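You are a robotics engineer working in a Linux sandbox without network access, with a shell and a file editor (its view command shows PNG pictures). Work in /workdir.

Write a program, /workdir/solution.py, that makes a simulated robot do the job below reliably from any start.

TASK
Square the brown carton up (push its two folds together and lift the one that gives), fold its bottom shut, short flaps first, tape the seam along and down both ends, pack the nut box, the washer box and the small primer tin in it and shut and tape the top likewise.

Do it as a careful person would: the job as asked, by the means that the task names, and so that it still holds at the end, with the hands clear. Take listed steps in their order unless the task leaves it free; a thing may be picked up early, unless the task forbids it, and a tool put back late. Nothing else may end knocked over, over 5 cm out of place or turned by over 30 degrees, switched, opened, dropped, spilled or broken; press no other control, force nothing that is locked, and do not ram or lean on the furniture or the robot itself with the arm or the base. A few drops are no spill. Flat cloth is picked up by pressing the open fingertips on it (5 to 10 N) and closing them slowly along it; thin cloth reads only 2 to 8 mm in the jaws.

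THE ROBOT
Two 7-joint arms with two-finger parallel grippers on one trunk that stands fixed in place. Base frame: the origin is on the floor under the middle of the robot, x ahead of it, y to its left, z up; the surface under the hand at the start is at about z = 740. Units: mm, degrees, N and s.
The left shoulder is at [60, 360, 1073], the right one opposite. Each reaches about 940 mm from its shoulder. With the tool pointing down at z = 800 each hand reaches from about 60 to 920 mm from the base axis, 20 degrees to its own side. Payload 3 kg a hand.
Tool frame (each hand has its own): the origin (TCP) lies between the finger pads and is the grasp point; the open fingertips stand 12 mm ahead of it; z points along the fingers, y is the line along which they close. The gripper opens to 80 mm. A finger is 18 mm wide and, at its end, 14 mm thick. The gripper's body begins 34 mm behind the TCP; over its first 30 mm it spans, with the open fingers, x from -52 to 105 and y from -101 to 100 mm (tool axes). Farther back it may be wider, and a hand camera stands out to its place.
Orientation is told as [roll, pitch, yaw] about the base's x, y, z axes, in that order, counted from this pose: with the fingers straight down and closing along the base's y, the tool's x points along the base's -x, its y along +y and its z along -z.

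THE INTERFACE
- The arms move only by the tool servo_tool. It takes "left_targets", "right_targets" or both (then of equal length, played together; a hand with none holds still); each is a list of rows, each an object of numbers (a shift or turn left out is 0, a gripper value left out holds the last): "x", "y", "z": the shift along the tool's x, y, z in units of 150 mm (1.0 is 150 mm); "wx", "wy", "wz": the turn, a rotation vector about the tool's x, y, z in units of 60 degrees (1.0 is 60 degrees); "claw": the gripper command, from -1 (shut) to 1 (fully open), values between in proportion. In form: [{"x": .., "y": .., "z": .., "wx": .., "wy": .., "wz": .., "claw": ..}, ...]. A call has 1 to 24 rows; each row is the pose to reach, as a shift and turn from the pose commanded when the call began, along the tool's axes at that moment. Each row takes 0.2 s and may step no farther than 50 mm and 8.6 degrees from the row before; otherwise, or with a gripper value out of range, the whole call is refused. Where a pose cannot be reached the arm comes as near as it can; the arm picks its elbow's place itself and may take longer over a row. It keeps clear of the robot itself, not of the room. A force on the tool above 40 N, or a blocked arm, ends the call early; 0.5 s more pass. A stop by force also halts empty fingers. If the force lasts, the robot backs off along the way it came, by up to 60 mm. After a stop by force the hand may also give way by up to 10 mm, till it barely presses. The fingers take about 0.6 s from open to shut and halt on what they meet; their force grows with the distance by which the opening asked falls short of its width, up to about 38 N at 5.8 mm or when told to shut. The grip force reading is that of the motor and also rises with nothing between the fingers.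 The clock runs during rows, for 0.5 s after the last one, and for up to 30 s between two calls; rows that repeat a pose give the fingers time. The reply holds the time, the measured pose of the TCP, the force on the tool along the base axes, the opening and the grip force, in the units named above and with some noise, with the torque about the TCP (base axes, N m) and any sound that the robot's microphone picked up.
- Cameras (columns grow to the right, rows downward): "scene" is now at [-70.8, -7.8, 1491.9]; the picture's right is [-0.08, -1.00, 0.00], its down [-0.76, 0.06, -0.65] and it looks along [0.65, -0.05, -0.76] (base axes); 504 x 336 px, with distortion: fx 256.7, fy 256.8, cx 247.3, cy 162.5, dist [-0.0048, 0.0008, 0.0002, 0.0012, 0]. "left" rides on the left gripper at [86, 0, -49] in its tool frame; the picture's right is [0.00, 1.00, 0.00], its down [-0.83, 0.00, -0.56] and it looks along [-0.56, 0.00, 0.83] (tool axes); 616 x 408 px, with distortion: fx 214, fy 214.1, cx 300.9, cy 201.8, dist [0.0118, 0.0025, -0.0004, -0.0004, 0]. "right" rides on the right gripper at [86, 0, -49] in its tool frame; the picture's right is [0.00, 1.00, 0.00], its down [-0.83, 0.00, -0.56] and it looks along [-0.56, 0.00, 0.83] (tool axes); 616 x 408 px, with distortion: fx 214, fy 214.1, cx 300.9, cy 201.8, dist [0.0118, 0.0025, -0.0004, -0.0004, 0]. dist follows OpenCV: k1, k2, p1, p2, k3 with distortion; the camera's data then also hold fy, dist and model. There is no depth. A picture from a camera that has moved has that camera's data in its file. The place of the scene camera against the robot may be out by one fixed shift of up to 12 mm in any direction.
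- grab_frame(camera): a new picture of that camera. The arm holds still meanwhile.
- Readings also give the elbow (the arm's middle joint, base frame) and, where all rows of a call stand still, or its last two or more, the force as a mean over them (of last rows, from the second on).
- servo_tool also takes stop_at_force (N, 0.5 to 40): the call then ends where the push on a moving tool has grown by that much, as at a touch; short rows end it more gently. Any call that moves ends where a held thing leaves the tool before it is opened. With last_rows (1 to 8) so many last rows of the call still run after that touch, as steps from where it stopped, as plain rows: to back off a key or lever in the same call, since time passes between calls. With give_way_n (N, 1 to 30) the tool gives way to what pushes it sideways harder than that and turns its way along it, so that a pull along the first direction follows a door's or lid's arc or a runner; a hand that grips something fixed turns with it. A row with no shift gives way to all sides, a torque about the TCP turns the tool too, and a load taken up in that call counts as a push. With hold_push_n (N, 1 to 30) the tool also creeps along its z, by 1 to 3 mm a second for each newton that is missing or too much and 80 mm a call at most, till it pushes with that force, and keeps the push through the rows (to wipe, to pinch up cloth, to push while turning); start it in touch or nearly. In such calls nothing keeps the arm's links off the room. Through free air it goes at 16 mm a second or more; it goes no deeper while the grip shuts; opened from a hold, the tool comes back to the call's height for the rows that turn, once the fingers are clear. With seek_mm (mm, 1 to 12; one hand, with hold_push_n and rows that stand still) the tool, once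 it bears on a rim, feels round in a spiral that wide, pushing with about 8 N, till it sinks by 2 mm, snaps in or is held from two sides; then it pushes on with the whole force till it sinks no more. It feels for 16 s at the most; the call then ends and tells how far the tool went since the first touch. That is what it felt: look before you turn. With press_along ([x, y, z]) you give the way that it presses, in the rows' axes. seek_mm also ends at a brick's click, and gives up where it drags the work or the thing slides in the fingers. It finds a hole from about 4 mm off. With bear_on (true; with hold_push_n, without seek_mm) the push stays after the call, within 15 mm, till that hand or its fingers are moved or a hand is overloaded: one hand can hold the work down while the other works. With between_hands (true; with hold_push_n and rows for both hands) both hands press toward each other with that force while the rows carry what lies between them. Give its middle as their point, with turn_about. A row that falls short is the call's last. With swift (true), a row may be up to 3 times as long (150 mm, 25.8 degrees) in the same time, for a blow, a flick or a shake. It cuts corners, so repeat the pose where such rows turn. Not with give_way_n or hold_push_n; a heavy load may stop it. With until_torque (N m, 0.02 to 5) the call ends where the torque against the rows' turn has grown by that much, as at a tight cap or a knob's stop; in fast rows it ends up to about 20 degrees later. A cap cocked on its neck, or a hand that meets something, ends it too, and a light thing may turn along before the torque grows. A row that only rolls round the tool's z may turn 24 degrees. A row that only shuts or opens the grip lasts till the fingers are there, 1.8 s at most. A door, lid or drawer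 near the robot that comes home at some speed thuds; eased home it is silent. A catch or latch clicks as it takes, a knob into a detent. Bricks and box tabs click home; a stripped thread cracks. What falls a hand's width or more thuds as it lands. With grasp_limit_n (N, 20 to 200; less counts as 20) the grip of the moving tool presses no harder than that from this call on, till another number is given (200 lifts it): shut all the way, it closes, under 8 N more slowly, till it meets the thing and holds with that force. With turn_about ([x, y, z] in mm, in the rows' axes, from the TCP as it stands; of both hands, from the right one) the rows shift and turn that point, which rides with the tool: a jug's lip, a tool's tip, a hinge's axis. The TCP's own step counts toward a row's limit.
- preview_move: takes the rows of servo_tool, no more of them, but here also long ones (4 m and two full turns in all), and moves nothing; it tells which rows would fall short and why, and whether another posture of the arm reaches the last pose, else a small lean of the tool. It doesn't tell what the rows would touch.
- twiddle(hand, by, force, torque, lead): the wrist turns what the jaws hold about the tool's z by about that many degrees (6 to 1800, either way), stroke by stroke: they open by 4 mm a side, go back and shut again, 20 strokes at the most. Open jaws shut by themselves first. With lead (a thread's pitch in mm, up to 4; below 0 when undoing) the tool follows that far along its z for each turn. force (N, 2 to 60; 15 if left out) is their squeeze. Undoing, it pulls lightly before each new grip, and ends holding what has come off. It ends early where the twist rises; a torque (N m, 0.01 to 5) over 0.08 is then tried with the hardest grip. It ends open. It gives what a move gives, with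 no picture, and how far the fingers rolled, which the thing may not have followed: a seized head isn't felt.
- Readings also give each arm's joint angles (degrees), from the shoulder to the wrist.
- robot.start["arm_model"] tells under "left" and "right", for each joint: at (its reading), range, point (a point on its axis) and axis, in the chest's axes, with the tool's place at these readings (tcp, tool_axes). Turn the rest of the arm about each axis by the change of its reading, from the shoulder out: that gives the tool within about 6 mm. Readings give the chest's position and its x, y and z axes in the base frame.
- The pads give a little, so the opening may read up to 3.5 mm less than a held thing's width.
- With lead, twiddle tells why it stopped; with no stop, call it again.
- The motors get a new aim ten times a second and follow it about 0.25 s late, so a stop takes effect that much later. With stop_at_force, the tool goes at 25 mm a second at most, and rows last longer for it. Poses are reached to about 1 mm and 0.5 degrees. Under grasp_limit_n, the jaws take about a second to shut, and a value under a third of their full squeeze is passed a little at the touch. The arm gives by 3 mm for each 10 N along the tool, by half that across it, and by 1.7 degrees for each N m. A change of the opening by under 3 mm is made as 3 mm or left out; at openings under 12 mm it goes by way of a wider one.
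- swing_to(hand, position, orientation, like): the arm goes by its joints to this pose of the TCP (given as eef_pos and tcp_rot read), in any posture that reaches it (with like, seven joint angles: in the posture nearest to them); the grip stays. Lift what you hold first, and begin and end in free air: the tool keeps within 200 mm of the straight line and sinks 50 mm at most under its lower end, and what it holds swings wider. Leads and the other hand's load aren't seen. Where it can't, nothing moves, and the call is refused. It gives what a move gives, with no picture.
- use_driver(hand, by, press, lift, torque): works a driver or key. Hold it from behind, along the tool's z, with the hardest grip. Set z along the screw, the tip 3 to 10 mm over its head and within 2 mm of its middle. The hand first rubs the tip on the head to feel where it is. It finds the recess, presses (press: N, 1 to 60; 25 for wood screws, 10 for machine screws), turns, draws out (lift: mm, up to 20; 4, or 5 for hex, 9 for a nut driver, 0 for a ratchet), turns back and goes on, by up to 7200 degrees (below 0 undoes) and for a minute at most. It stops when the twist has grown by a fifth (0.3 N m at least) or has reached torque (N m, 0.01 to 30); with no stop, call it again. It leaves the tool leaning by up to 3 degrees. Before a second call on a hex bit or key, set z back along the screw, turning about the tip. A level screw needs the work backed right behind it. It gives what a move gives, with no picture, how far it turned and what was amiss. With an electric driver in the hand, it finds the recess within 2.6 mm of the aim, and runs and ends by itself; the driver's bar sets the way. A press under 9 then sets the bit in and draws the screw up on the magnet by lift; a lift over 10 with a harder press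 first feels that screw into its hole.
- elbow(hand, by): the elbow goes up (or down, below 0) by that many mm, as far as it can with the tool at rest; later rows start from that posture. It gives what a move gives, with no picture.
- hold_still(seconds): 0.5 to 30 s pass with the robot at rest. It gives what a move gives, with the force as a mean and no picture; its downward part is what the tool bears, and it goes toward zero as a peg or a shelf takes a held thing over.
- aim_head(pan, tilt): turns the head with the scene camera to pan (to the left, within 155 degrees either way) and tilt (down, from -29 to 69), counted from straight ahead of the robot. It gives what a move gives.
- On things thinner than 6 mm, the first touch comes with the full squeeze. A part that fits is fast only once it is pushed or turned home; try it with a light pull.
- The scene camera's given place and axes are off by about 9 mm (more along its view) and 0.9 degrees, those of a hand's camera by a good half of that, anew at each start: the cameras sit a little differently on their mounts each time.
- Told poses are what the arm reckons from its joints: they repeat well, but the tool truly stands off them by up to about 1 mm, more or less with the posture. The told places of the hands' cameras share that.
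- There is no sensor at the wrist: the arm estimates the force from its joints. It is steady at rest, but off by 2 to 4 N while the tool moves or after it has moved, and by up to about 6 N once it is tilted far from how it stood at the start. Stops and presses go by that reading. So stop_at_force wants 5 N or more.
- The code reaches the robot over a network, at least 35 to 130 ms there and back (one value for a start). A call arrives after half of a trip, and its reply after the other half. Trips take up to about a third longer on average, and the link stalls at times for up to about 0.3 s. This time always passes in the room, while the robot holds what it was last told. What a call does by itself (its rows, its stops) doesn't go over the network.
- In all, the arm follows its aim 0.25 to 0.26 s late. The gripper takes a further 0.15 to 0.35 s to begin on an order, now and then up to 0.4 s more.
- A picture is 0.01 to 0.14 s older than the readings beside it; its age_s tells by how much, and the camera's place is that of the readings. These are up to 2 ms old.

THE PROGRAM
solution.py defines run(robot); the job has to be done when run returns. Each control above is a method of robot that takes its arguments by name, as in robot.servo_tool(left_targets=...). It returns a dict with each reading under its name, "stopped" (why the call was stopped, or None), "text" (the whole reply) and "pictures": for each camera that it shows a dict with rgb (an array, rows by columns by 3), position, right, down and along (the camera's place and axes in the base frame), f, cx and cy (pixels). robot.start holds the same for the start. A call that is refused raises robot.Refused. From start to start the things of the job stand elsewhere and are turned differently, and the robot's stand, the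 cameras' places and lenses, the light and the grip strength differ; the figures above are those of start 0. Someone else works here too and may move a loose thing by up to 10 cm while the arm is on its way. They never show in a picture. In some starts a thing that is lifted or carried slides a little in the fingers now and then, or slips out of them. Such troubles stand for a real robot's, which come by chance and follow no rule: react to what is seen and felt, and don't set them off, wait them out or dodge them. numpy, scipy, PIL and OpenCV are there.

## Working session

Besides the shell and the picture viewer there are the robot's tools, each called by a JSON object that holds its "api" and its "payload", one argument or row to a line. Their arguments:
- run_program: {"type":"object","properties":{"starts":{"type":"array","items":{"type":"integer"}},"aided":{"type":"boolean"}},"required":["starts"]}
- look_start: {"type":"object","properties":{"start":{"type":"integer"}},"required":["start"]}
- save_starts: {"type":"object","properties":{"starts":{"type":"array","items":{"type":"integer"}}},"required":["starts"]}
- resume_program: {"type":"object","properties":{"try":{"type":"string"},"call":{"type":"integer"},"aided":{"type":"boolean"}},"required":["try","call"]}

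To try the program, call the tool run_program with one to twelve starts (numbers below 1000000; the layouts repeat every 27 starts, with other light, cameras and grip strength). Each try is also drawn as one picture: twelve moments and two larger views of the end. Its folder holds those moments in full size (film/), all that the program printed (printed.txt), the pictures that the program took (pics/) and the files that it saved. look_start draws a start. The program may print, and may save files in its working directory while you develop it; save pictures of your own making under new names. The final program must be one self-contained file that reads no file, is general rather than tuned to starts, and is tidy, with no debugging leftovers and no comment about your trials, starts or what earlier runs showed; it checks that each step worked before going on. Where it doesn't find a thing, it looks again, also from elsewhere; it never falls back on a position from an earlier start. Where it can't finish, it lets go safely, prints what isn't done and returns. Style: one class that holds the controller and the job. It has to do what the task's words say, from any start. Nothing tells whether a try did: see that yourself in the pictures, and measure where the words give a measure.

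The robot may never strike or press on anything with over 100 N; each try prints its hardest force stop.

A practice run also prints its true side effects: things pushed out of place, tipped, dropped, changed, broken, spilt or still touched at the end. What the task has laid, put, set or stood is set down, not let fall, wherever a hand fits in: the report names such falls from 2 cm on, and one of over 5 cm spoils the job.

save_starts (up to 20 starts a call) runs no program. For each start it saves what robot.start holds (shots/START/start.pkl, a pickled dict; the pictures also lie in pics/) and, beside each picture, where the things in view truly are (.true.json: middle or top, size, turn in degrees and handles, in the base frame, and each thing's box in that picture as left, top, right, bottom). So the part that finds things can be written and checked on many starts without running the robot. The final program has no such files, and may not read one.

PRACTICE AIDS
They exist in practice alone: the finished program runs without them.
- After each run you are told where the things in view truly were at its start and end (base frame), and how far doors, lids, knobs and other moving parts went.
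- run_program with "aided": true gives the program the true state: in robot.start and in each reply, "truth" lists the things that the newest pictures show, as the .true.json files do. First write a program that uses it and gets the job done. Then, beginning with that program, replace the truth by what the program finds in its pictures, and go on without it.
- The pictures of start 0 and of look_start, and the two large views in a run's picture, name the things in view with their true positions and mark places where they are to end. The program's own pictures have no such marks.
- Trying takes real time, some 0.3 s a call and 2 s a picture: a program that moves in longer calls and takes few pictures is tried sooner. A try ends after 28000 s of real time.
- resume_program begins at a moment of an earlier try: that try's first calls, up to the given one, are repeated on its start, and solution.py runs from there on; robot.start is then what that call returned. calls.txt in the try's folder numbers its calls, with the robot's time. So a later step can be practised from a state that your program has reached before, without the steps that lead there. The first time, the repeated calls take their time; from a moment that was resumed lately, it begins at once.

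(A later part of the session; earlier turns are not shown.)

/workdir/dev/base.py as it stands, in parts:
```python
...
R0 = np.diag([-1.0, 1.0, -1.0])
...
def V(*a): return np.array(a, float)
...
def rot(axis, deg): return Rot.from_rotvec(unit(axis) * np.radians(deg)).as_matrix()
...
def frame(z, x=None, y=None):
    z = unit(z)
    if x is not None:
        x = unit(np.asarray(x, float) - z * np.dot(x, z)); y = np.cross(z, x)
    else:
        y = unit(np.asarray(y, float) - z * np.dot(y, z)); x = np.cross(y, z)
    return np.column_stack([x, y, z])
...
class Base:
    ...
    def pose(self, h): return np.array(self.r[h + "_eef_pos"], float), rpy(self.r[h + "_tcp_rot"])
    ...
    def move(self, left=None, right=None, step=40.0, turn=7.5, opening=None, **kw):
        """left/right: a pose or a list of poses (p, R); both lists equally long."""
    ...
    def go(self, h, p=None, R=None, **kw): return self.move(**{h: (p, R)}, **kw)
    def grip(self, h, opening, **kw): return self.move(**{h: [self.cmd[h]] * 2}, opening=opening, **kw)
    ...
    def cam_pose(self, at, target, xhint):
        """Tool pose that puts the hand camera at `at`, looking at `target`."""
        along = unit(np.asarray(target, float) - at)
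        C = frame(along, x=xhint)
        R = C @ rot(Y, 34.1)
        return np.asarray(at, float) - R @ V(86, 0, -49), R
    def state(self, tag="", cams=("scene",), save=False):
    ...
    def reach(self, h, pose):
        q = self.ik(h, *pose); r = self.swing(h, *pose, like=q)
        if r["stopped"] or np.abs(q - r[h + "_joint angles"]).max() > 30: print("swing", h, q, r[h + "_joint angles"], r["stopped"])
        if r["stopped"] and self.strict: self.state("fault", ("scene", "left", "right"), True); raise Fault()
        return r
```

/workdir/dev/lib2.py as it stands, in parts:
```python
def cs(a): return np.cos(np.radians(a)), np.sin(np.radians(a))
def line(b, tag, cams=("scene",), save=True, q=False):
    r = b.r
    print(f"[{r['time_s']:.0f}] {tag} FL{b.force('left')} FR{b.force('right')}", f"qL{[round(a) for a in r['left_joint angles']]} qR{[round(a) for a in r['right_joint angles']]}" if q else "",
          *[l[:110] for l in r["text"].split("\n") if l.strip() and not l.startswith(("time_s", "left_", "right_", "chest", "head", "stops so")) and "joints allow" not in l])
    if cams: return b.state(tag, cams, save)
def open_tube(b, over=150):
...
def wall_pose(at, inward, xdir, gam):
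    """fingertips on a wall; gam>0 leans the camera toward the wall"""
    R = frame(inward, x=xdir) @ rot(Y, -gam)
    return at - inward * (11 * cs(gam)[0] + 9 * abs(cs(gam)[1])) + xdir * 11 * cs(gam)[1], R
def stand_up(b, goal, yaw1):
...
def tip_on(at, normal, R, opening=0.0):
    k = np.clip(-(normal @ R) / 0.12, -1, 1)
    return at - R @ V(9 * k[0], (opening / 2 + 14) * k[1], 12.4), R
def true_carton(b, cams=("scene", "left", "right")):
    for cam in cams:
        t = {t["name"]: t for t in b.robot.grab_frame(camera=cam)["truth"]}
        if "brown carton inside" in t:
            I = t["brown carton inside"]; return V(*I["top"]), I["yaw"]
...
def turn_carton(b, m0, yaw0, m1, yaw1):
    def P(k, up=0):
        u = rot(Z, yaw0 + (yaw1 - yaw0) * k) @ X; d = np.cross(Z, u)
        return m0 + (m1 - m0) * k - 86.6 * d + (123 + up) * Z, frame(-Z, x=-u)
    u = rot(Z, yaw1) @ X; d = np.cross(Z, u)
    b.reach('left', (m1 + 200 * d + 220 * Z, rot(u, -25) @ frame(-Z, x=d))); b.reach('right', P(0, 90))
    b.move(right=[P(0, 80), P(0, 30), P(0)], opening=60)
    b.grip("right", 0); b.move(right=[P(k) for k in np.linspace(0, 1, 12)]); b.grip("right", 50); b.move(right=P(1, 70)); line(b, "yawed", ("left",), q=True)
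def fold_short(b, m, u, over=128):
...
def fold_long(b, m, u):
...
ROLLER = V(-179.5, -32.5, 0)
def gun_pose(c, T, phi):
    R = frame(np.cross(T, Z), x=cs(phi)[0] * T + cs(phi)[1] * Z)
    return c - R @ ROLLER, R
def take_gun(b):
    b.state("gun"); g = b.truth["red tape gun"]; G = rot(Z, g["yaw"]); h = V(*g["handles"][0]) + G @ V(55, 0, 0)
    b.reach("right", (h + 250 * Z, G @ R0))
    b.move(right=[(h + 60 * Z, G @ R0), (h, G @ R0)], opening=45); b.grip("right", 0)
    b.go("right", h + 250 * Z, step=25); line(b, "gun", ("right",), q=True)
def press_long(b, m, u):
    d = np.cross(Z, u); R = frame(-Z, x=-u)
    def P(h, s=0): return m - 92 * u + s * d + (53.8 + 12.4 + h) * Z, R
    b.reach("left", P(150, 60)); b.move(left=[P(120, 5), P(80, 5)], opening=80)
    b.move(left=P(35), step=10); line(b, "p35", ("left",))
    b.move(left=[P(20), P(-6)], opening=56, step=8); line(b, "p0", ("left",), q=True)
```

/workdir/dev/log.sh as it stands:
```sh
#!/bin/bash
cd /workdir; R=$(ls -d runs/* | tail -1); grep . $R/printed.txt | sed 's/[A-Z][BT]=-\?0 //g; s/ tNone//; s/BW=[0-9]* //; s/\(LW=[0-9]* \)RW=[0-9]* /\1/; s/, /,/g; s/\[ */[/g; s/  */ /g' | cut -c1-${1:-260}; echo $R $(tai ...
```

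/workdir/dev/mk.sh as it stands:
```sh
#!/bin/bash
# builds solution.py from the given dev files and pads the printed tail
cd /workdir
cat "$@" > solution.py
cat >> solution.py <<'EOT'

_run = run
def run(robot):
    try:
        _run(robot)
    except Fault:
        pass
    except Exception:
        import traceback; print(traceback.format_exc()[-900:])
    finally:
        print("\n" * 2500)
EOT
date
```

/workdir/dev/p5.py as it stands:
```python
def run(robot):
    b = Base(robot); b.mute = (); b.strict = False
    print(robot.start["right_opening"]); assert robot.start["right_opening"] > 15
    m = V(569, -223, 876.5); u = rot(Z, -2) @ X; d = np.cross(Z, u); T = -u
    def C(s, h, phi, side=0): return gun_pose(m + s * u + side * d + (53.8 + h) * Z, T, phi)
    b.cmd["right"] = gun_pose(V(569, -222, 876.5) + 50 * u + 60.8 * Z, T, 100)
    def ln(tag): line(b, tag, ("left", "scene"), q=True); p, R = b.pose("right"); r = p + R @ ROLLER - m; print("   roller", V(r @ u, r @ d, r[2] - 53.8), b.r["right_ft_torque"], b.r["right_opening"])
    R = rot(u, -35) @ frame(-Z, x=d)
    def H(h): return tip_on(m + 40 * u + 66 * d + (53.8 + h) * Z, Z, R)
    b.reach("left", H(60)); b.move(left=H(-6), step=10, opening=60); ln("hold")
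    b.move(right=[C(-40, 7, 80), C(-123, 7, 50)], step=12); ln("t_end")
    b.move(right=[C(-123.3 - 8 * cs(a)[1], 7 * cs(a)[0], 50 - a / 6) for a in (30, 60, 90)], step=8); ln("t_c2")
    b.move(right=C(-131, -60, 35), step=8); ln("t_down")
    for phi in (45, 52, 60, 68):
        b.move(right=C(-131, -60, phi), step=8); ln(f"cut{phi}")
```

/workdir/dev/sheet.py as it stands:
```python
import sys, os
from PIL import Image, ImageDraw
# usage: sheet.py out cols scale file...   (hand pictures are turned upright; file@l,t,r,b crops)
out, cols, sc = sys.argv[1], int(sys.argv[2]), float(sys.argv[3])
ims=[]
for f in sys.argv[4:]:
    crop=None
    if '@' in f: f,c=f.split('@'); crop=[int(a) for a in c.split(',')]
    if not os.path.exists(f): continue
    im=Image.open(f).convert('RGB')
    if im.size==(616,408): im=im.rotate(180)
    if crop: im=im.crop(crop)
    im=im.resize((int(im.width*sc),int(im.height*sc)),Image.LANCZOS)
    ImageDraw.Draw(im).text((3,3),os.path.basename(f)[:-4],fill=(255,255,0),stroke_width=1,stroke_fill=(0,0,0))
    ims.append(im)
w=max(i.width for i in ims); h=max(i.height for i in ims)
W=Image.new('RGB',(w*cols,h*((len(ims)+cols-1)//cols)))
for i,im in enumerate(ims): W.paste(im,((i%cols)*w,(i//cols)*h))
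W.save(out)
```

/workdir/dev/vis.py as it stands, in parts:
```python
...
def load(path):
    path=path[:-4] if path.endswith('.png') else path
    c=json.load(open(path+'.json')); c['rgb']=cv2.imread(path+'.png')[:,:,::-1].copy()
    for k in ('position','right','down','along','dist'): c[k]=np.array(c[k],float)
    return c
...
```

```bash
cd /workdir; cat >> dev/lib2.py <<'E'
def carton(b, near):
    m, yaw = true_carton(b); yaw = near + (yaw - near + 90) % 180 - 90
    return V(m[0], m[1], 876.5 if m[2] > 880 else 793.8), yaw, rot(Z, yaw) @ X
def flip(b, m0, yaw0, m1, yaw1):
    def hands(a, gap, up=0):
        K = rot(Z, yaw0 + (yaw1 - yaw0) * a / 180) @ rot(Y, a); m = m0 + (m1 - m0) * a / 180; out = {}
        m[2] = 740 + abs(cs(a)[0]) * 95.4 + abs(cs(a)[1]) * 123.3 + up
        for h, sg in (("left", 1), ("right", -1)):
            p, R = wall_pose(V(0, sg * (88.3 + gap), 16), -sg * Y, -Z, np.interp(a, [0, 90, 180], [-28, 0, 22]))
            out[h] = (m + K @ p, K @ R)
        return out
    def path(W, **kw):
        P = [hands(*w) for w in W]
        return b.move(left=[p["left"] for p in P], right=[p["right"] for p in P], **kw)
    for h, P in hands(0, 50, 120).items(): b.reach(h, P)
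    path([(0, 40, 0), (0, 15, 0)], opening=70); line(b, "f_pre", ("scene",), q=True)
    path([(0, -6)], step=8); line(b, "f_hold", ("scene",), q=True)
    for a0 in (0, 90):
        path([(a, -6, 8) for a in np.linspace(a0, a0 + 90, 16)], step=25); line(b, f"f{a0 + 90}", ("scene",), q=True)
    path([(180, -6), (180, 5), (180, 15)], step=5)
    path([(180, 50), (180, 60, 160)]); line(b, "f_done", ("scene", "left", "right"), q=True)
def pack(b, m, u):
    d = np.cross(Z, u)
    for name, size, floor in (("small primer tin", (54, 54, 40), 3.3), ("nut box", (85, 52, 38), 3.3), ("washer box", (75, 48, 32), 41.3)):
        t = b.truth[name]; c = V(*t["centre"]); c[2] = 740 + size[2] - 12
        if "tin" in name: x, x1, lean, at, off = -d, -d, 18, 44, 0
        else:
            x = rot(Z, t["yaw"]) @ X; x *= np.sign(x @ V(1, 0.6, 0)); x1, lean, at, off = d, 0, -26, 9
        R = frame(-Z, x=x) @ rot(Y, -lean); R1 = frame(-Z, x=x1) @ rot(Y, -lean); p = c + off * x
        b.reach("left", (V(p[0], p[1], 1000), R)); b.move(left=[(p + 50 * Z, R), (p, R)], opening=78); b.grip("left", 0); line(b, "k_grip", ("left",))
        p1 = m + at * d; p1[2] = c[2] + floor
        b.move(left=[(V(p[0], p[1], 985), R), (V(p1[0], p1[1], 985), R1)]); line(b, "k_over_" + name[:3], ("left",), q=True)
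        b.move(left=(p1 + 90 * Z, R1), step=15); line(b, "k_in", ("left",))
        b.move(left=(p1 + 1 * Z, R1), step=15); line(b, "k_down_" + name[:3], ("left",), q=True)
        b.grip("left", 72); b.move(left=(V(p1[0], p1[1], 1000), R1), step=30); s = line(b, "k_out_" + name[:3], ("left",))
        print({k: (v["centre"], v["yaw"], v["tilt"]) for k, v in s.items() if k.endswith(("box", "tin"))})
E
cat > dev/p7.py <<'E'
def run(robot):
    b = Base(robot); b.mute = ()
    assert robot.start["right_opening"] > 15
    b.truth.update({"nut box": dict(centre=[475, 95, 759], yaw=-86), "washer box": dict(centre=[745, 122, 756], yaw=1), "small primer tin": dict(centre=[546, 265, 760], yaw=0)})
    p, R = b.cmd["right"]; b.move(right=[(p - 25 * X, R), (p - 25 * X + 100 * Z - 150 * Y, R)])
    b.go("left", b.cmd["left"][0] + 80 * Z)
    G = rot(Z, 1); h = V(506, -665, 769) + G @ V(55, 0, 0)
    b.reach("right", (h + 250 * Z, G @ R0)); b.move(right=[(h + 20 * Z, None)]); b.go("right", h, step=6); b.grip("right", 45); b.go("right", h + 150 * Z); line(b, "gun_back", ("right",)); b.mute = ("gun",)
    m, yaw, u = carton(b, 0)
    flip(b, m, yaw, V(580, -200, 0), -5)
    m, yaw, u = carton(b, 0)
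    turn_carton(b, m, yaw, V(560, -180, m[2]), -75)
    m, yaw, u = carton(b, -75)
    b.reach("right", b.cam_pose(m + 260 * u + 150 * Z, m + 100 * u, Z)); line(b, "end_wall", ("right",))
    pack(b, m, u)
E
dev/mk.sh dev/base.py dev/lib2.py dev/p7.py
```

```text
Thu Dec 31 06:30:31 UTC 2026
```

{"api": "resume_program", "payload": {
  "try": "030_start6",
  "call": 145,
  "aided": true
}}

```text
start 6: the program ran to its end; ended at 160 s after 0 calls; force stops 0; side effects: parcel back bottom is still touched; picture: runs/031_start6/film.png
truly, at the start (base frame, mm): brown carton middle [597.0, -196.0, 742.0], turned -75.0 degrees; nut box middle [475.0, 95.0, 759.0], turned -86.0 degrees; brown carton inside top [554.0, -207.0, 828.0], turned -75.0 degrees; washer box middle [745.0, 122.0, 756.0], turned 1.0 degrees; small primer tin middle [546.0, 265.0, 760.0], turned 28.0 degrees; brown carton back bottom flap middle [550.0, -384.0, 752.0], turned to 0.0 degrees (shut 90.0, open 0.0); brown carton back wall middle [641.0, -360.0, 752.0], turned to 178.0 degrees (shut 90.0, open 0.0); brown carton front bottom flap middle [507.0, -220.0, 742.0], turned to 0.0 degrees (shut 90.0, open 0.0); brown carton back top flap middle [732.0, -336.0, 752.0], turned to 0.0 degrees (shut 90.0, open 0.0); brown carton left bottom flap middle [501.0, -185.0, 749.0], turned to 0.0 degrees (shut 90.0, open 0.0); brown carton left wall middle [588.0, -162.0, 749.0], turned to 2.0 degrees (shut 90.0, open 0.0); red tape gun middle [599.0, -646.0, 769.0], turned 1.0 degrees; brown carton front top flap middle [688.0, -171.0, 742.0], turned to 0.0 degrees (shut 90.0, open 0.0); brown carton left top flap middle [675.0, -139.0, 749.0], turned to 0.0 degrees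 (shut 90.0, open 0.0)
truly, at the end (base frame, mm): brown carton middle [566.0, -305.0, 876.0], turned -2.0 degrees; nut box middle [475.0, 95.0, 759.0], turned -86.0 degrees; brown carton inside top [568.0, -218.0, 921.0], turned -2.0 degrees; washer box middle [745.0, 122.0, 756.0], turned 1.0 degrees; small primer tin middle [546.0, 265.0, 760.0], turned 28.0 degrees; brown carton back bottom flap middle [570.0, -175.0, 929.0], turned to 87.0 degrees (shut 90.0, open 0.0); brown carton right bottom flap middle [647.0, -221.0, 923.0], turned to 89.6 degrees (shut 90.0, open 0.0); brown carton back wall middle [572.0, -132.0, 876.0], turned to 90.3 degrees (shut 90.0, open 0.0); brown carton front bottom flap middle [567.0, -271.0, 954.0], turned to 51.9 degrees (shut 90.0, open 0.0); brown carton right wall middle [691.0, -222.0, 876.0], turned to 89.7 degrees (shut 90.0, open 0.0); brown carton left bottom flap middle [490.0, -216.0, 923.0], turned to 89.5 degrees (shut 90.0, open 0.0); brown carton back top flap middle [572.0, -135.0, 783.0], turned to 4.7 degrees (shut 90.0, open 0.0); red tape gun middle [533.0, -725.0, 767.0], turned 79.0 degrees; brown carton left wall middle [447.0, -214.0, 876.0], turned to 89.7 degrees (shut 90.0, open 0.0); brown carton right top flap middle [691.0, -222.0, 786.0], turned to 0.0 degrees (shut 90.0, open 0.0); brown carton left top flap middle [447.0, -215.0, 786.0], turned to 0.0 degrees (shut 90.0, open 0.0)
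truly, parts that move: brown carton back bottom flap turns from 90 (shut) to 0 (open) degrees: 0 at the start, 0 to 87 on the way, 87 at the end; brown carton back wall turns from 90 (shut) to 0 (open) degrees: 178 at the start, 90.2 to 178 on the way, 90.3 at the end; brown carton front bottom flap turns from 90 (shut) to 0 (open) degrees: 0 at the start, 0 to 52 on the way, 51.9 at the end; brown carton back top flap turns from 90 (shut) to 0 (open) degrees: 0 at the start, 0 to 4.8 on the way, 4.7 at the end; brown carton left bottom flap turns from 90 (shut) to 0 (open) degrees: 0 at the start, 0 to 89.5 on the way, 89.5 at the end; brown carton left wall turns from 90 (shut) to 0 (open) degrees: 2 at the start, 2 to 89.8 on the way, 89.7 at the end; brown carton front top flap turns from 90 (shut) to 0 (open) degrees: 0 at the start, 0 to 0 on the way, 0 at the end; brown carton left top flap turns from 90 (shut) to 0 (open) degrees: 0 at the start, 0 to 0 on the way, 0 at the end
```

```bash
cd /workdir; dev/log.sh | sed 's/BB=90 //; s/FB=90 //; s/LB=90 //; s/RB=90 //'
```

```text
Traceback (most recent call last):
 File "solution.py",line 348,in run
 _run(robot)
 ~~~~^^^^^^^
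 File "solution.py",line 331,in run
 assert robot.start["right_opening"] > 15
 ^^^^^^^^^^^^^^^^^^^^^^^^^^^^^^^^^
AssertionError
runs/031_start6 145 159.9 s grab_frame 06:31:21
```

```bash
cd /workdir; sed -e 's/^def run(robot)/def run5(robot)/' -e 's/(45, 52, 60, 68)/(47, 49, 51, 53)/' -e 's/^    def ln(tag): .*/    def ln(tag): line(b, tag, ())/' dev/p5.py > /tmp/p5.py; sed -e 's/^    b = Base(robot); b.mute = ()/    b = run5(robot); b.strict = True; b.sync()/' dev/p7.py > /tmp/p7.py; echo "    return b" >> /tmp/p5.py; dev/mk.sh dev/base.py dev/lib2.py /tmp/p5.py /tmp/p7.py
```

```text
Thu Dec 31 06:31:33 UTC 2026
```

{"api": "resume_program", "payload": {
  "try": "027_start6",
  "call": 119,
  "aided": true
}}

```text
start 6: the program ran to its end; ended at 198 s after 36 calls; force stops 0; side effects: none; picture: runs/032_start6/film.png
truly, at the start (base frame, mm): brown carton middle [597.0, -196.0, 742.0], turned -75.0 degrees; nut box middle [475.0, 95.0, 759.0], turned -86.0 degrees; brown carton inside top [554.0, -207.0, 828.0], turned -75.0 degrees; washer box middle [745.0, 122.0, 756.0], turned 1.0 degrees; small primer tin middle [546.0, 265.0, 760.0], turned 28.0 degrees; brown carton back bottom flap middle [550.0, -384.0, 752.0], turned to 0.0 degrees (shut 90.0, open 0.0); brown carton back wall middle [641.0, -360.0, 752.0], turned to 178.0 degrees (shut 90.0, open 0.0); brown carton front bottom flap middle [507.0, -220.0, 742.0], turned to 0.0 degrees (shut 90.0, open 0.0); brown carton back top flap middle [732.0, -336.0, 752.0], turned to 0.0 degrees (shut 90.0, open 0.0); brown carton left bottom flap middle [501.0, -185.0, 749.0], turned to 0.0 degrees (shut 90.0, open 0.0); brown carton left wall middle [588.0, -162.0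, 749.0], turned to 2.0 degrees (shut 90.0, open 0.0); red tape gun middle [599.0, -646.0, 769.0], turned 1.0 degrees; brown carton front top flap middle [688.0, -171.0, 742.0], turned to 0.0 degrees (shut 90.0, open 0.0); brown carton left top flap middle [675.0, -139.0, 749.0], turned to 0.0 degrees (shut 90.0, open 0.0)
truly, at the end (base frame, mm): brown carton middle [539.0, -284.0, 876.0], turned -5.0 degrees; nut box middle [475.0, 95.0, 759.0], turned -86.0 degrees; brown carton inside top [546.0, -198.0, 921.0], turned -5.0 degrees; washer box middle [745.0, 122.0, 756.0], turned 1.0 degrees; small primer tin middle [546.0, 265.0, 760.0], turned 28.0 degrees; brown carton back wall middle [554.0, -111.0, 876.0], turned to 90.2 degrees (shut 90.0, open 0.0); brown carton back bottom flap middle [550.0, -154.0, 927.0], turned to 90.2 degrees (shut 90.0, open 0.0); brown carton front bottom flap middle [542.0, -241.0, 927.0], turned to 90.2 degrees (shut 90.0, open 0.0); brown carton right bottom flap middle [625.0, -205.0, 923.0], turned to 89.9 degrees (shut 90.0, open 0.0); brown carton left bottom flap middle [468.0, -191.0, 923.0], turned to 89.9 degrees (shut 90.0, open 0.0); brown carton right wall middle [668.0, -208.0, 876.0], turned to 89.8 degrees (shut 90.0, open 0.0); brown carton back top flap middle [554.0, -112.0, 783.0], turned to 0.9 degrees (shut 90.0, open 0.0); brown carton front top flap middle [538.0, -285.0, 783.0], turned to -0.4 degrees (shut 90.0, open 0.0); brown carton left wall middle [425.0, -187.0, 876.0], turned to 89.8 degrees (shut 90.0, open 0.0); brown carton left top flap middle [425.0, -187.0, 787.0], turned to 0.0 degrees (shut 90.0, open 0.0); carton leaflet middle [875.0, -157.0, 873.0], turned -73.0 degrees
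truly, parts that move: brown carton back bottom flap turns from 90 (shut) to 0 (open) degrees: 0 at the start, 0 to 90.2 on the way, 90.2 at the end; brown carton back wall turns from 90 (shut) to 0 (open) degrees: 178 at the start, 90.2 to 178 on the way, 90.2 at the end; brown carton front bottom flap turns from 90 (shut) to 0 (open) degrees: 0 at the start, 0 to 90.2 on the way, 90.2 at the end; brown carton back top flap turns from 90 (shut) to 0 (open) degrees: 0 at the start, 0 to 1.9 on the way, 0.9 at the end; brown carton left bottom flap turns from 90 (shut) to 0 (open) degrees: 0 at the start, 0 to 90 on the way, 89.9 at the end; brown carton left wall turns from 90 (shut) to 0 (open) degrees: 2 at the start, 2 to 89.8 on the way, 89.8 at the end; brown carton front top flap turns from 90 (shut) to 0 (open) degrees: 0 at the start, -1.3 to 1.3 on the way, -0.4 at the end; brown carton left top flap turns from 90 (shut) to 0 (open) degrees: 0 at the start, 0 to 0 on the way, 0 at the end
```

```bash
cd /workdir; dev/log.sh | sed 's/BB=90 //; s/FB=90 //; s/LB=90 //; s/RB=90 //'
```

```text
22.0
[150] hold FL[-2.1 2.3 7. ] FR[1.2 3.6 1.1] 
[156] t_end FL[-3. 3.2 7.9] FR[1.1 3.4 -5.8] heard: rip
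[159] t_c2 FL[-2.4 1.3 6.9] FR[0.7 3.7 -4.9] right hand out of reach,approached as far as the arm can: row 8 (row 8: joint 4 at its end (1 is at the shoul
[161] t_down FL[0.3 2.1 7.9] FR[-1.8 5.3 -4.5] 
[163] cut47 FL[-0.5 2.4 7.7] FR[-3.8 3.7 -5.9] 
[163] cut49 FL[-0.2 2.4 7.9] FR[-5.1 3.9 -5.8] heard: snap
[164] cut51 FL[0.4 2.1 7.7] FR[-5.7 4. -6.4] 
[165] cut53 FL[1.3 3.2 7.3] FR[-6.5 4. -3.7] 
[178] gun_back FL[0.7 1.4 0.2] FR[0.5 1.6 -1.2] 
 TRUE gun_back: BT=2 FT=1 LW=90 | carton:[569,-309,876] y-1.0 t90 inside:[571,-222,921] y-1.0 gun:[599,-647,769] y1.0 t0
[185] f_pre FL[1.2 3.8 -1.2] FR[0.5 2.9 -0.7] qL[30,38,6,106,96,46,-139] qR[-20,28,5,123,62,71,-149]
 TRUE f_pre: BT=2 FT=1 LW=90 | carton:[569,-309,876] y-1.0 t90 inside:[571,-222,921] y-1.0
[186] f_hold FL[-0.1 15.1 -0.5] FR[0.1 -10.2 -1.3] qL[30,40,6,103,96,44,-138] qR[-19,27,6,124,63,69,-149]
 TRUE f_hold: BT=1 FT=1 LW=90 | carton:[569,-310,876] y-1.0 t90 inside:[571,-223,921] y-1.0
[190] f90 FL[2.8 17.1 6.2] FR[-2.2 -12.8 9.9] qL[17,49,13,99,105,70,-62] qR[-23,40,5,115,75,94,-65]
 TRUE f90: BT=1 FT=-1 LW=90 | carton:[566,-299,876] y-2.0 t90 inside:[570,-212,921] y-2.0
[194] f180 FL[-1.4 13. -2.4] FR[-0.5 -8.2 -0.4] qL[20,46,13,100,91,51,38] qR[-13,32,1,124,74,72,25]
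 TRUE f180: BT=1 LW=90 | carton:[538,-284,876] y-5.0 t90 inside:[546,-198,921] y-5.0
[198] f_done FL[1. 2.6 -2.5] FR[0. 2.5 -0.9] qL[14,24,12,112,84,57,50] qR[-17,13,-4,126,65,83,39]
 TRUE f_done: BT=1 LW=90 | carton:[539,-284,876] y-5.0 t90 inside:[546,-198,921] y-5.0
"solution.py",line 237,in turn_carton
 b.reach('left',(m1 + 200 * d + 220 * Z,rot(u,-25) @ frame(-Z,x=d))); b.reach('right',P(0,90))
 ~~~~~~~^^^^^^^^^^^^^^^^^^^^^^^^^^^^^^^^^^^^^^^^^^^^^^^^^^^^^^^^^^^^^^^^
 File "solution.py",line 159,in reach
 q = self.ik(h,*pose); r = self.swing(h,*pose,like=q)
 ~~~~~~~~~~^^^^^^^^^^^^^^^^^^
 File "solution.py",line 102,in swing
 r = self.note(self.robot.swing_to(hand=h,position=[float(a) for a in p],orientation=[float(a) for a in o],**kw))
 ~~~~~~~~~~~~~~~~~~~^^^^^^^^^^^^^^^^^^^^^^^^^^^^^^^^^^^^^^^^^^^^^^^^^^^^^^^^^^^^^^^^^^^^^^^^^^^^^^^^^
 ~~~~~~~~~~~~^^
Refused: it found no way there; nothing moved
runs/032_start6 154 198.1 s grab_frame 06:32:55
```

```bash
cd /workdir; python3 dev/sheet.py /tmp/s.png 3 2.0 runs/032_start6/{f_hold_s,f90_s,f180_s}.png@170,60,430,240 $(for f in runs/032_start6/film/0[7-9]* runs/032_start6/film/10*; do echo $f@170,60,430,240; done); ls runs/032_start6/film
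```

```text
00_146s.png
01_155s.png
02_163s.png
03_173s.png
04_178s.png
05_185s.png
06_186s.png
07_190s.png
08_194s.png
09_198s.png
10_198s.png
11_198s.png
```

View /tmp/s.png

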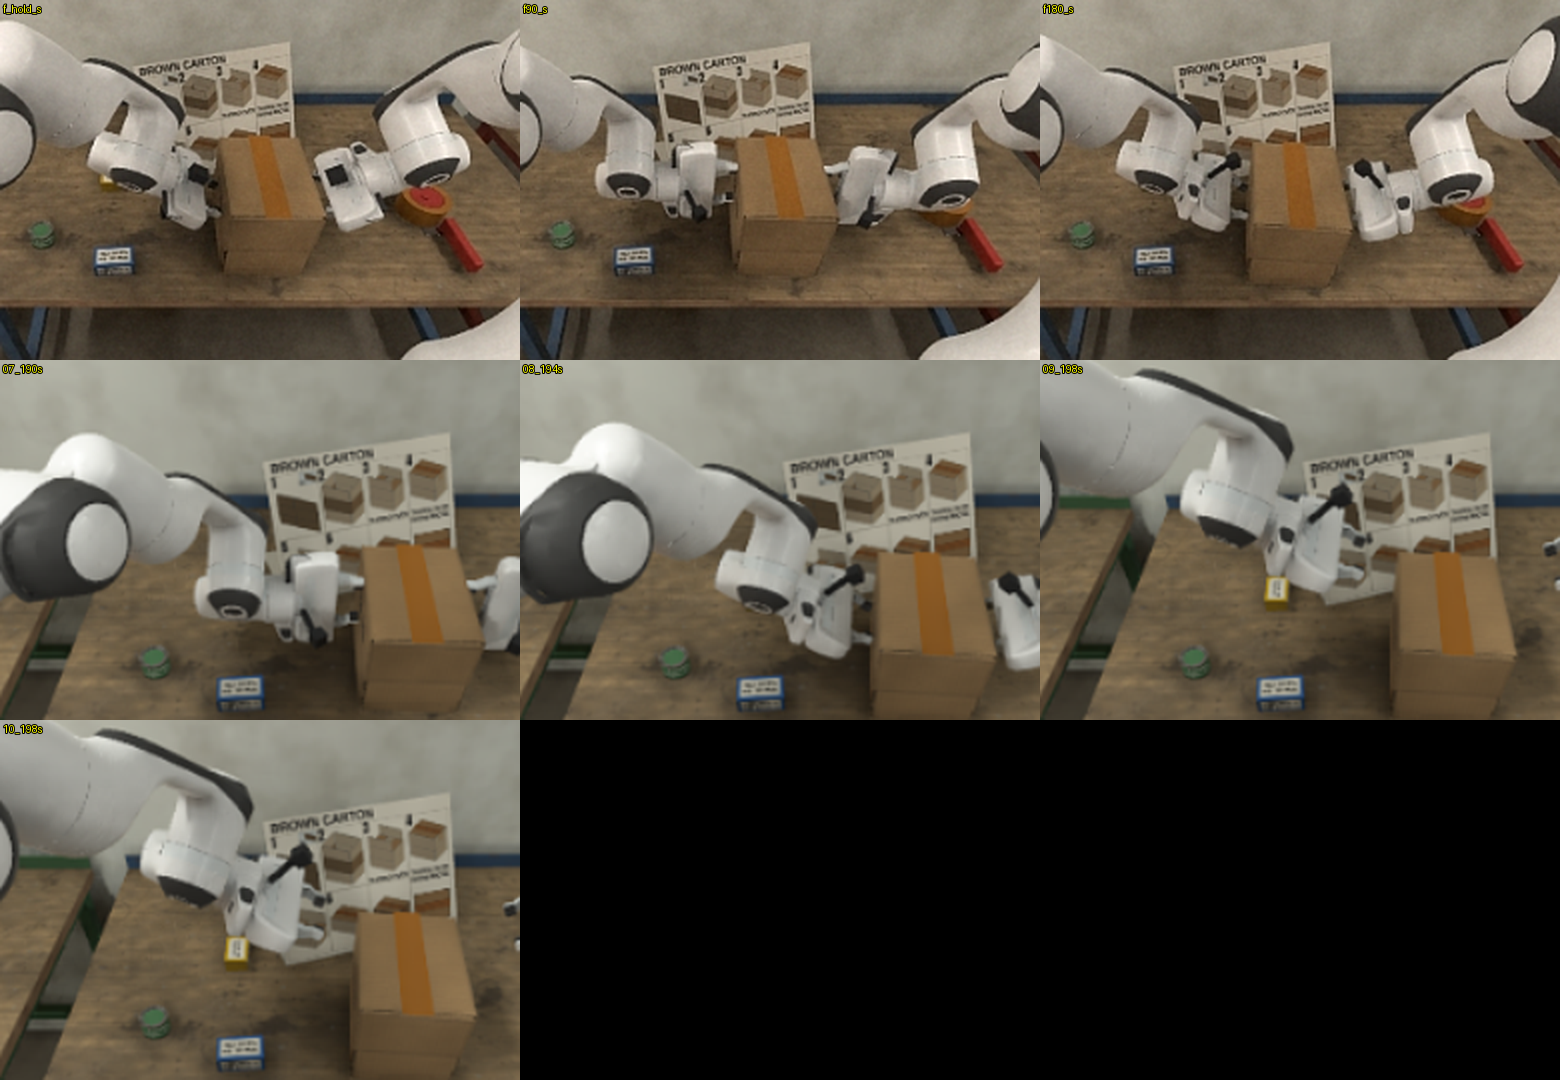

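```bash
cd /workdir; sed -n 1,14p dev/lay.py; python3 - <<'E'
import json,glob,numpy as np
for s in range(27):
    T={}
    for f in glob.glob(f'/workdir/shots/{s}/pics/*.true.json'):
        j=json.load(open(f)); j=j['things'] if isinstance(j,dict) else j
        for t in j: T[t['name']]=t
    def g(n):
        t=T.get(n); return '-' if not t else f"{t['centre'][0]:.0f},{t['centre'][1]:.0f},{t['yaw']:.0f}"
    print(s,'C',g('brown carton'),'L',g('carton leaflet'),'G',g('red tape gun'),'N',g('nut box'),'W',g('washer box'),'T',g('small primer tin'))
E
```

```text
import json,glob,pickle,numpy as np
def layout(s):
    T={}
    for f in glob.glob(f'/workdir/shots/{s}/pics/*.true.json'):
        for t in json.load(open(f))['things']: T[t['name']]=t
    if 'brown carton' not in T:
        w=T['brown carton back wall']; n=-np.array(w['axis']); u=np.array([n[1],-n[0],0])
        T['brown carton']=dict(centre=(np.array(w['pivot'])-290*u).tolist(),yaw=np.degrees(np.arctan2(u[1],u[0])))
    return T
if __name__=='__main__':
    import cv2
    W=np.full((5*300,6*330,3),255,np.uint8)
    for s in range(27):
        T=layout(s); ox,oy=(s%6)*330,(s//6)*300
0 C 551,-152,-61 L - G - N 725,138,-68 W 551,178,109 T 459,99,52
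1 C 694,-114,-116 L 999,-170,-88 G 712,-580,0 N 607,251,-149 W 560,76,95 T 639,114,154
2 C 690,-265,-90 L - G - N 582,5,82 W 792,94,147 T 742,3,-155
3 C 690,-165,-90 L - G - N 554,156,54 W 679,27,129 T 679,211,-43
4 C 683,-238,-110 L - G - N 674,161,58 W 746,-24,54 T 598,10,60
5 C 681,-208,-88 L - G - N 550,85,-82 W 743,21,110 T 648,-12,-136
6 C 597,-196,-75 L - G 599,-646,1 N 475,95,-86 W 745,122,1 T 546,265,28
7 C 624,-200,-83 L - G - N 702,14,-88 W 828,53,-174 T 629,113,17
8 C 696,-130,-105 L - G - N 792,154,173 W 684,86,47 T 560,123,23
9 C 607,-21,-91 L - G - N 611,208,176 W 774,231,-93 T 657,336,-126
10 C 609,-168,-97 L 1009,-223,-87 G - N 624,33,130 W 678,202,-81 T 781,157,136
11 C 609,-240,-97 L - G - N 571,-27,-24 W 741,-31,112 T 654,223,-89
12 C - L - G - N 540,126,-112 W 722,37,-117 T 614,237,70
13 C 512,-237,-80 L - G - N 517,-6,-157 W 622,-15,79 T 668,175,-91
14 C 564,-328,-89 L - G - N 592,-44,-27 W 752,-22,132 T 658,90,85
15 C 702,-105,-98 L - G - N 725,195,-94 W 659,93,-172 T 575,225,142
16 C 587,-246,-54 L - G 681,-657,25 N 791,7,116 W 564,2,125 T 580,205,79
17 C 695,-223,-71 L - G - N 660,-29,12 W 635,115,-147 T 848,74,-175
18 C 723,-151,-111 L - G - N 601,41,-149 W 777,64,98 T 552,155,127
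19 C 657,-100,-87 L - G - N 849,208,-55 W 744,196,83 T 648,152,-53
20 C 660,-83,-75 L 1027,-308,-85 G - N 576,141,111 W 844,133,-67 T 688,118,-161
21 C 555,-272,-67 L - G - N 466,-22,99 W 585,-65,167 T 576,49,119
22 C 740,-115,-90 L - G - N 691,84,156 W 594,77,99 T 591,172,-163
23 C 690,-165,-90 L - G - N 578,56,180 W 663,13,-89 T 794,136,-90
24 C 625,-86,-63 L - G 744,-519,0 N 654,140,94 W 811,282,6 T 758,182,174
25 C 671,-216,-80 L - G - N 635,41,-109 W 785,82,-4 T 701,186,-58
26 C 624,-239,-108 L - G 641,-684,3 N 594,92,67 W 849,-66,1 T 648,-56,69
```

```bash
cd /workdir; cat >> dev/lib2.py <<'E'
def tape(b, m, u):
    d = np.cross(Z, u); T = -u
    def C(s, h, phi, side=0): return gun_pose(m + s * u + side * d + (53.8 + h) * Z, T, phi)
    def ln(tag, cams=()): line(b, tag, cams); p, R = b.pose("right"); r = p + R @ ROLLER - m; print("   roller", V(r @ u, r @ d, r[2] - 53.8), [round(a) for a in b.r["right_joint angles"]])
    g = dict(b.truth["red tape gun"]); G = rot(Z, g["yaw"]); h = V(*g["handles"][0]) + G @ V(55, 0, 0)
    b.reach("right", (h + 250 * Z, G @ R0))
    press_long(b, m, u)
    take_gun(b)
    b.reach("right", C(150, 30, 95, -180))
    b.move(right=[C(155, 30, 100), C(150, -55, 105)])
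    b.move(right=C(131, -55, 105), step=5); ln("t_touch")
    b.move(right=[C(130, 0, 105)] + [C(123.3 + 7 * cs(a)[0], 7 * cs(a)[1], 105) for a in (30, 60, 90)] + [C(50, 7, 95)], step=10); ln("t_50")
    b.go("left", b.cmd["left"][0] + 40 * Z - 20 * u)
    R = rot(u, -35) @ frame(-Z, x=d)
    def H(h): return tip_on(m + 50 * u + 62 * d + (53.8 + h) * Z, Z, R)
    b.go("left", b.cmd["left"][0] + 160 * d); b.reach("left", H(40)); b.move(left=H(-9), step=10, opening=76); ln("hold")
    b.move(right=[C(-40, 7, 65), C(-110, 6, 30)], step=15); ln("t_end", ("scene",))
    b.move(right=[C(-118, 6, 25)] + [C(-121 - 7 * cs(a)[1], 6 * cs(a)[0], 20) for a in (30, 60, 90)], step=8); ln("t_c2", ("scene",))
    b.move(right=C(-129, -55, 15), step=8); ln("t_down", ("scene",))
    b.move(right=[C(-130, -55, a) for a in (25, 35, 45, 51)], step=15); ln("cut", ("scene",))
    b.move(right=[C(-150, -55, 48), C(-150, 30, 70, -170)])
    b.go("left", b.cmd["left"][0] + 80 * Z)
    b.reach("right", (h + 200 * Z, G @ R0)); b.move(right=[(h + 20 * Z, None)]); b.go("right", h, step=6); b.grip("right", 45); b.go("right", h + 150 * Z); line(b, "gun_back", ("right", "scene"))
E
cat > dev/p8.py <<'E'
def run(robot):
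    b = Base(robot)
    b.reach("right", (V(650, -560, 1020), R0)); b.reach("left", (V(680, 130, 1020), R0)); b.state("survey", ("scene", "left", "right"), True)
    open_tube(b, 128)
    stand_up(b, V(600, -230), -68)
    m, yaw, u = carton(b, -68)
    fold_short(b, m, u)
    turn_carton(b, m, yaw, V(625, -230, m[2]), 2)
    m, yaw, u = carton(b, 0)
    fold_long(b, m, u)
    m, yaw, u = carton(b, 0)
    tape(b, m, u)
E
dev/mk.sh dev/base.py dev/lib2.py dev/p8.py
```

```text
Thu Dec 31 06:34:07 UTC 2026
```

{"api": "run_program", "payload": {
  "starts": [7],
  "aided": true
}}

```text
start 7: the program ran to its end; ended at 48 s after 36 calls; force stops 0; side effects: none; picture: runs/033_start7/film.png
truly, at the start (base frame, mm): brown carton middle [624.0, -200.0, 742.0], turned -83.0 degrees; nut box middle [702.0, 14.0, 759.0], turned -88.0 degrees; brown carton inside top [580.0, -206.0, 828.0], turned -83.0 degrees; washer box middle [828.0, 53.0, 756.0], turned -174.0 degrees; small primer tin middle [629.0, 113.0, 760.0], turned 17.0 degrees; brown carton left bottom flap middle [531.0, -176.0, 749.0], turned to 0.0 degrees (shut 90.0, open 0.0); brown carton front bottom flap middle [531.0, -212.0, 742.0], turned to 0.0 degrees (shut 90.0, open 0.0); brown carton back bottom flap middle [551.0, -380.0, 752.0], turned to 0.0 degrees (shut 90.0, open 0.0); brown carton left wall middle [620.0, -166.0, 749.0], turned to 2.0 degrees (shut 90.0, open 0.0); brown carton back wall middle [644.0, -369.0, 752.0], turned to 178.0 degrees (shut 90.0, open 0.0); brown carton left top flap middle [709.0, -155.0, 749.0], turned to 0.0 degrees (shut 90.0, open 0.0); brown carton front top flap middle [717.0, -189.0, 742.0], turned to 0.0 degrees (shut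 90.0, open 0.0); brown carton back top flap middle [738.0, -358.0, 752.0], turned to 0.0 degrees (shut 90.0, open 0.0)
truly, at the end (base frame, mm): brown carton middle [516.0, -259.0, 876.0], turned -68.0 degrees; nut box middle [702.0, 14.0, 759.0], turned -88.0 degrees; brown carton inside top [597.0, -226.0, 921.0], turned -68.0 degrees; washer box middle [828.0, 53.0, 756.0], turned -174.0 degrees; small primer tin middle [629.0, 113.0, 760.0], turned 17.0 degrees; brown carton right wall middle [644.0, -342.0, 876.0], turned to 87.4 degrees (shut 90.0, open 0.0); brown carton left wall middle [552.0, -117.0, 876.0], turned to 87.4 degrees (shut 90.0, open 0.0); brown carton right bottom flap middle [644.0, -342.0, 966.0], turned to -0.0 degrees (shut 90.0, open 0.0); brown carton right top flap middle [644.0, -342.0, 787.0], turned to -0.0 degrees (shut 90.0, open 0.0); brown carton left bottom flap middle [552.0, -117.0, 966.0], turned to 0.0 degrees (shut 90.0, open 0.0); brown carton left top flap middle [552.0, -117.0, 787.0], turned to 0.0 degrees (shut 90.0, open 0.0); brown carton back wall middle [680.0, -200.0, 876.0], turned to 92.6 degrees (shut 90.0, open 0.0); brown carton back bottom flap middle [680.0, -200.0, 970.0], turned to 0.0 degrees (shut 90.0, open 0.0); brown carton back top flap middle [679.0, -200.0, 783.0], turned to 0.5 degrees (shut 90.0, open 0.0); brown carton front bottom flap middle [517.0, -259.0, 970.0], turned to 0.1 degrees (shut 90.0, open 0.0); brown carton front top flap middle [517.0, -259.0, 783.0], turned to 0.1 degrees (shut 90.0, open 0.0)
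truly, parts that move: brown carton left bottom flap turns from 90 (shut) to 0 (open) degrees: 0 at the start, 0 to 0 on the way, 0 at the end; brown carton front bottom flap turns from 90 (shut) to 0 (open) degrees: 0 at the start, 0 to 0.1 on the way, 0.1 at the end; brown carton back bottom flap turns from 90 (shut) to 0 (open) degrees: 0 at the start, 0 to 0 on the way, 0 at the end; brown carton left wall turns from 90 (shut) to 0 (open) degrees: 2 at the start, 2 to 133.6 on the way, 87.4 at the end; brown carton back wall turns from 90 (shut) to 0 (open) degrees: 178 at the start, 46.4 to 178 on the way, 92.6 at the end; brown carton left top flap turns from 90 (shut) to 0 (open) degrees: 0 at the start, 0 to 0 on the way, 0 at the end; brown carton front top flap turns from 90 (shut) to 0 (open) degrees: 0 at the start, 0 to 0.2 on the way, 0.1 at the end; brown carton back top flap turns from 90 (shut) to 0 (open) degrees: 0 at the start, 0 to 0.5 on the way, 0.5 at the end
```

```bash
cd /workdir; dev/log.sh | sed 's/ qL.*\] *$//'
```

```text
 TRUE survey: LW=2 | carton:[624,-200,742] y-83.0 t0 inside:[580,-206,828] y-83.0
[8] down FL[0.2 -1.1 5.2] FR[0.3 0.8 0. ] 
[10] squeeze FL[-2.8 20.3 7.8] FR[0.8 -21.1 0. ] 
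[11] a20 FL[1.4 4.8 1. ] FR[-0.3 -10. 0.3] 
 TRUE a20: LW=20 | carton:[621,-200,742] y-83.0 t0 inside:[577,-206,829] y-83.0
[15] a60 FL[0.4 4.8 1.6] FR[-0.2 -4.3 1.7] 
 TRUE a60: LW=59 | carton:[627,-248,742] y-82.0 t0 inside:[583,-254,828] y-82.0
[16] a80 FL[0.4 1.3 3.4] FR[-0.7 -7. 9.8] 
 TRUE a80: LW=78 | carton:[628,-245,742] y-82.0 t0 inside:[583,-251,828] y-82.0
[18] a92 FL[-3. 3.1 2.4] FR[-4.3 -4.6 15.6] 
 TRUE a92: LW=90 | carton:[628,-245,742] y-82.0 t0 inside:[584,-251,828] y-82.0
[21] alone FL[0. -2.1 1.4] FR[-3.2 -2.1 17.1] 
 TRUE alone: LW=91 | carton:[628,-245,742] y-82.0 t0 inside:[584,-251,828] y-82.0
[25] over FL[0.7 -0.8 1.5] FR[-1.4 -1. 1.8] 
 TRUE over: LW=134 | inside:[587,-275,829] y-83.0
[30] rest FL[0.7 -0.3 0.7] FR[0.3 0. -0.9] 
 TRUE rest: LW=68 | carton:[631,-269,742] y-82.0 t0 inside:[587,-275,828] y-82.0
[38] beside FL[-2.4 0.6 0.2] FR[-3.8 1.9 3.3]
 TRUE beside: LW=68 | carton:[631,-267,742] y-82.0 t0
[40] hold FL[-6.1 13. 6.1] FR[-2.4 -9.7 7.1]
 TRUE hold: LW=87 | carton:[630,-264,742] y-81.0 t0
[44] turned FL[-7.5 11.9 1.2] FR[2.6 -14.5 1.3]
 TRUE turned: LW=89 | carton:[518,-260,889] y-69.0 t90 inside:[600,-229,933] y-69.0
[47.5] FAULT
 l p[541.9 -42.7 878.6] e[-17.4 40.6 -0.5] r[77.5 38.5 -177.4] F[-1.8 -0.1 0.7] T[-0.15,-0.02,0.08] o59.8 g0.0 q[-18,44,50,122,109,41,61]
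 r p[683.2 -391.1 877.4] e[10.6 -27.3 -1.7] r[-77.3 38.4 -138.5] F[-5. 0.2 1.1] T[0.21,-0.02,-0.83] o59.8 g0.1 q[-19,85,2,24,53,132,103]
 right hand out of reach,approached as far as the arm can: row 2 (row 2: the arm is stretched; short by 16.0 mm and 0.0 degrees)
 TRUE fault: LW=87 | carton:[516,-259,876] y-68.0 t90 inside:[597,-226,921] y-68.0
runs/033_start7 36 47.8 s grab_frame 06:35:17
```

```bash
cd /workdir; sed -i 's/V(600, -230), -68)/V(600, -230), -84)/; s/carton(b, -68)/carton(b, -84)/' dev/p8.py; dev/mk.sh dev/base.py dev/lib2.py dev/p8.py
```

```text
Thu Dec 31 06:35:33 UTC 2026
```

{"api": "run_program", "payload": {
  "starts": [7],
  "aided": true
}}

```text
start 7: the program ran to its end; ended at 140 s after 110 calls; force stops 0; side effects: parcel back bottom is still touched; parcel front bottom is still touched; parcel gun is still touched; picture: runs/034_start7/film.png
truly, at the start (base frame, mm): brown carton middle [624.0, -200.0, 742.0], turned -83.0 degrees; nut box middle [702.0, 14.0, 759.0], turned -88.0 degrees; brown carton inside top [580.0, -206.0, 828.0], turned -83.0 degrees; washer box middle [828.0, 53.0, 756.0], turned -174.0 degrees; small primer tin middle [629.0, 113.0, 760.0], turned 17.0 degrees; brown carton left bottom flap middle [531.0, -176.0, 749.0], turned to 0.0 degrees (shut 90.0, open 0.0); brown carton front bottom flap middle [531.0, -212.0, 742.0], turned to 0.0 degrees (shut 90.0, open 0.0); brown carton back bottom flap middle [551.0, -380.0, 752.0], turned to 0.0 degrees (shut 90.0, open 0.0); brown carton left wall middle [620.0, -166.0, 749.0], turned to 2.0 degrees (shut 90.0, open 0.0); brown carton back wall middle [644.0, -369.0, 752.0], turned to 178.0 degrees (shut 90.0, open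 0.0); brown carton left top flap middle [709.0, -155.0, 749.0], turned to 0.0 degrees (shut 90.0, open 0.0); brown carton front top flap middle [717.0, -189.0, 742.0], turned to 0.0 degrees (shut 90.0, open 0.0); brown carton back top flap middle [738.0, -358.0, 752.0], turned to 0.0 degrees (shut 90.0, open 0.0)
truly, at the end (base frame, mm): brown carton middle [636.0, -317.0, 876.0], turned 3.0 degrees; nut box middle [702.0, 14.0, 759.0], turned -88.0 degrees; brown carton inside top [631.0, -230.0, 921.0], turned 3.0 degrees; washer box middle [828.0, 53.0, 756.0], turned -174.0 degrees; small primer tin middle [629.0, 113.0, 760.0], turned 17.0 degrees; brown carton left bottom flap middle [553.0, -234.0, 923.0], turned to 89.7 degrees (shut 90.0, open 0.0); red tape gun middle [695.0, -668.0, 1018.0], turned 6.0 degrees; brown carton left wall middle [510.0, -236.0, 876.0], turned to 89.8 degrees (shut 90.0, open 0.0); brown carton back bottom flap middle [629.0, -186.0, 928.0], turned to 89.4 degrees (shut 90.0, open 0.0); brown carton front bottom flap middle [633.0, -273.0, 928.0], turned to 89.4 degrees (shut 90.0, open 0.0); brown carton back wall middle [627.0, -143.0, 876.0], turned to 90.2 degrees (shut 90.0, open 0.0); brown carton left top flap middle [510.0, -236.0, 787.0], turned to 0.0 degrees (shut 90.0, open 0.0); brown carton right bottom flap middle [710.0, -226.0, 923.0], turned to 89.7 degrees (shut 90.0, open 0.0); brown carton back top flap middle [627.0, -144.0, 783.0], turned to 0.8 degrees (shut 90.0, open 0.0); brown carton front top flap middle [636.0, -316.0, 783.0], turned to 1.2 degrees (shut 90.0, open 0.0); brown carton right wall middle [753.0, -223.0, 876.0], turned to 89.8 degrees (shut 90.0, open 0.0)
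truly, parts that move: brown carton left bottom flap turns from 90 (shut) to 0 (open) degrees: 0 at the start, 0 to 121.7 on the way, 89.7 at the end; brown carton front bottom flap turns from 90 (shut) to 0 (open) degrees: 0 at the start, -0.2 to 90 on the way, 89.4 at the end; brown carton back bottom flap turns from 90 (shut) to 0 (open) degrees: 0 at the start, -0.2 to 89.4 on the way, 89.4 at the end; brown carton left wall turns from 90 (shut) to 0 (open) degrees: 2 at the start, 2 to 133.4 on the way, 89.8 at the end; brown carton back wall turns from 90 (shut) to 0 (open) degrees: 178 at the start, 46.6 to 178 on the way, 90.2 at the end; brown carton left top flap turns from 90 (shut) to 0 (open) degrees: 0 at the start, 0 to 0 on the way, 0 at the end; brown carton front top flap turns from 90 (shut) to 0 (open) degrees: 0 at the start, -0.1 to 3.2 on the way, 1.2 at the end; brown carton back top flap turns from 90 (shut) to 0 (open) degrees: 0 at the start, 0 to 1.1 on the way, 0.8 at the end
```

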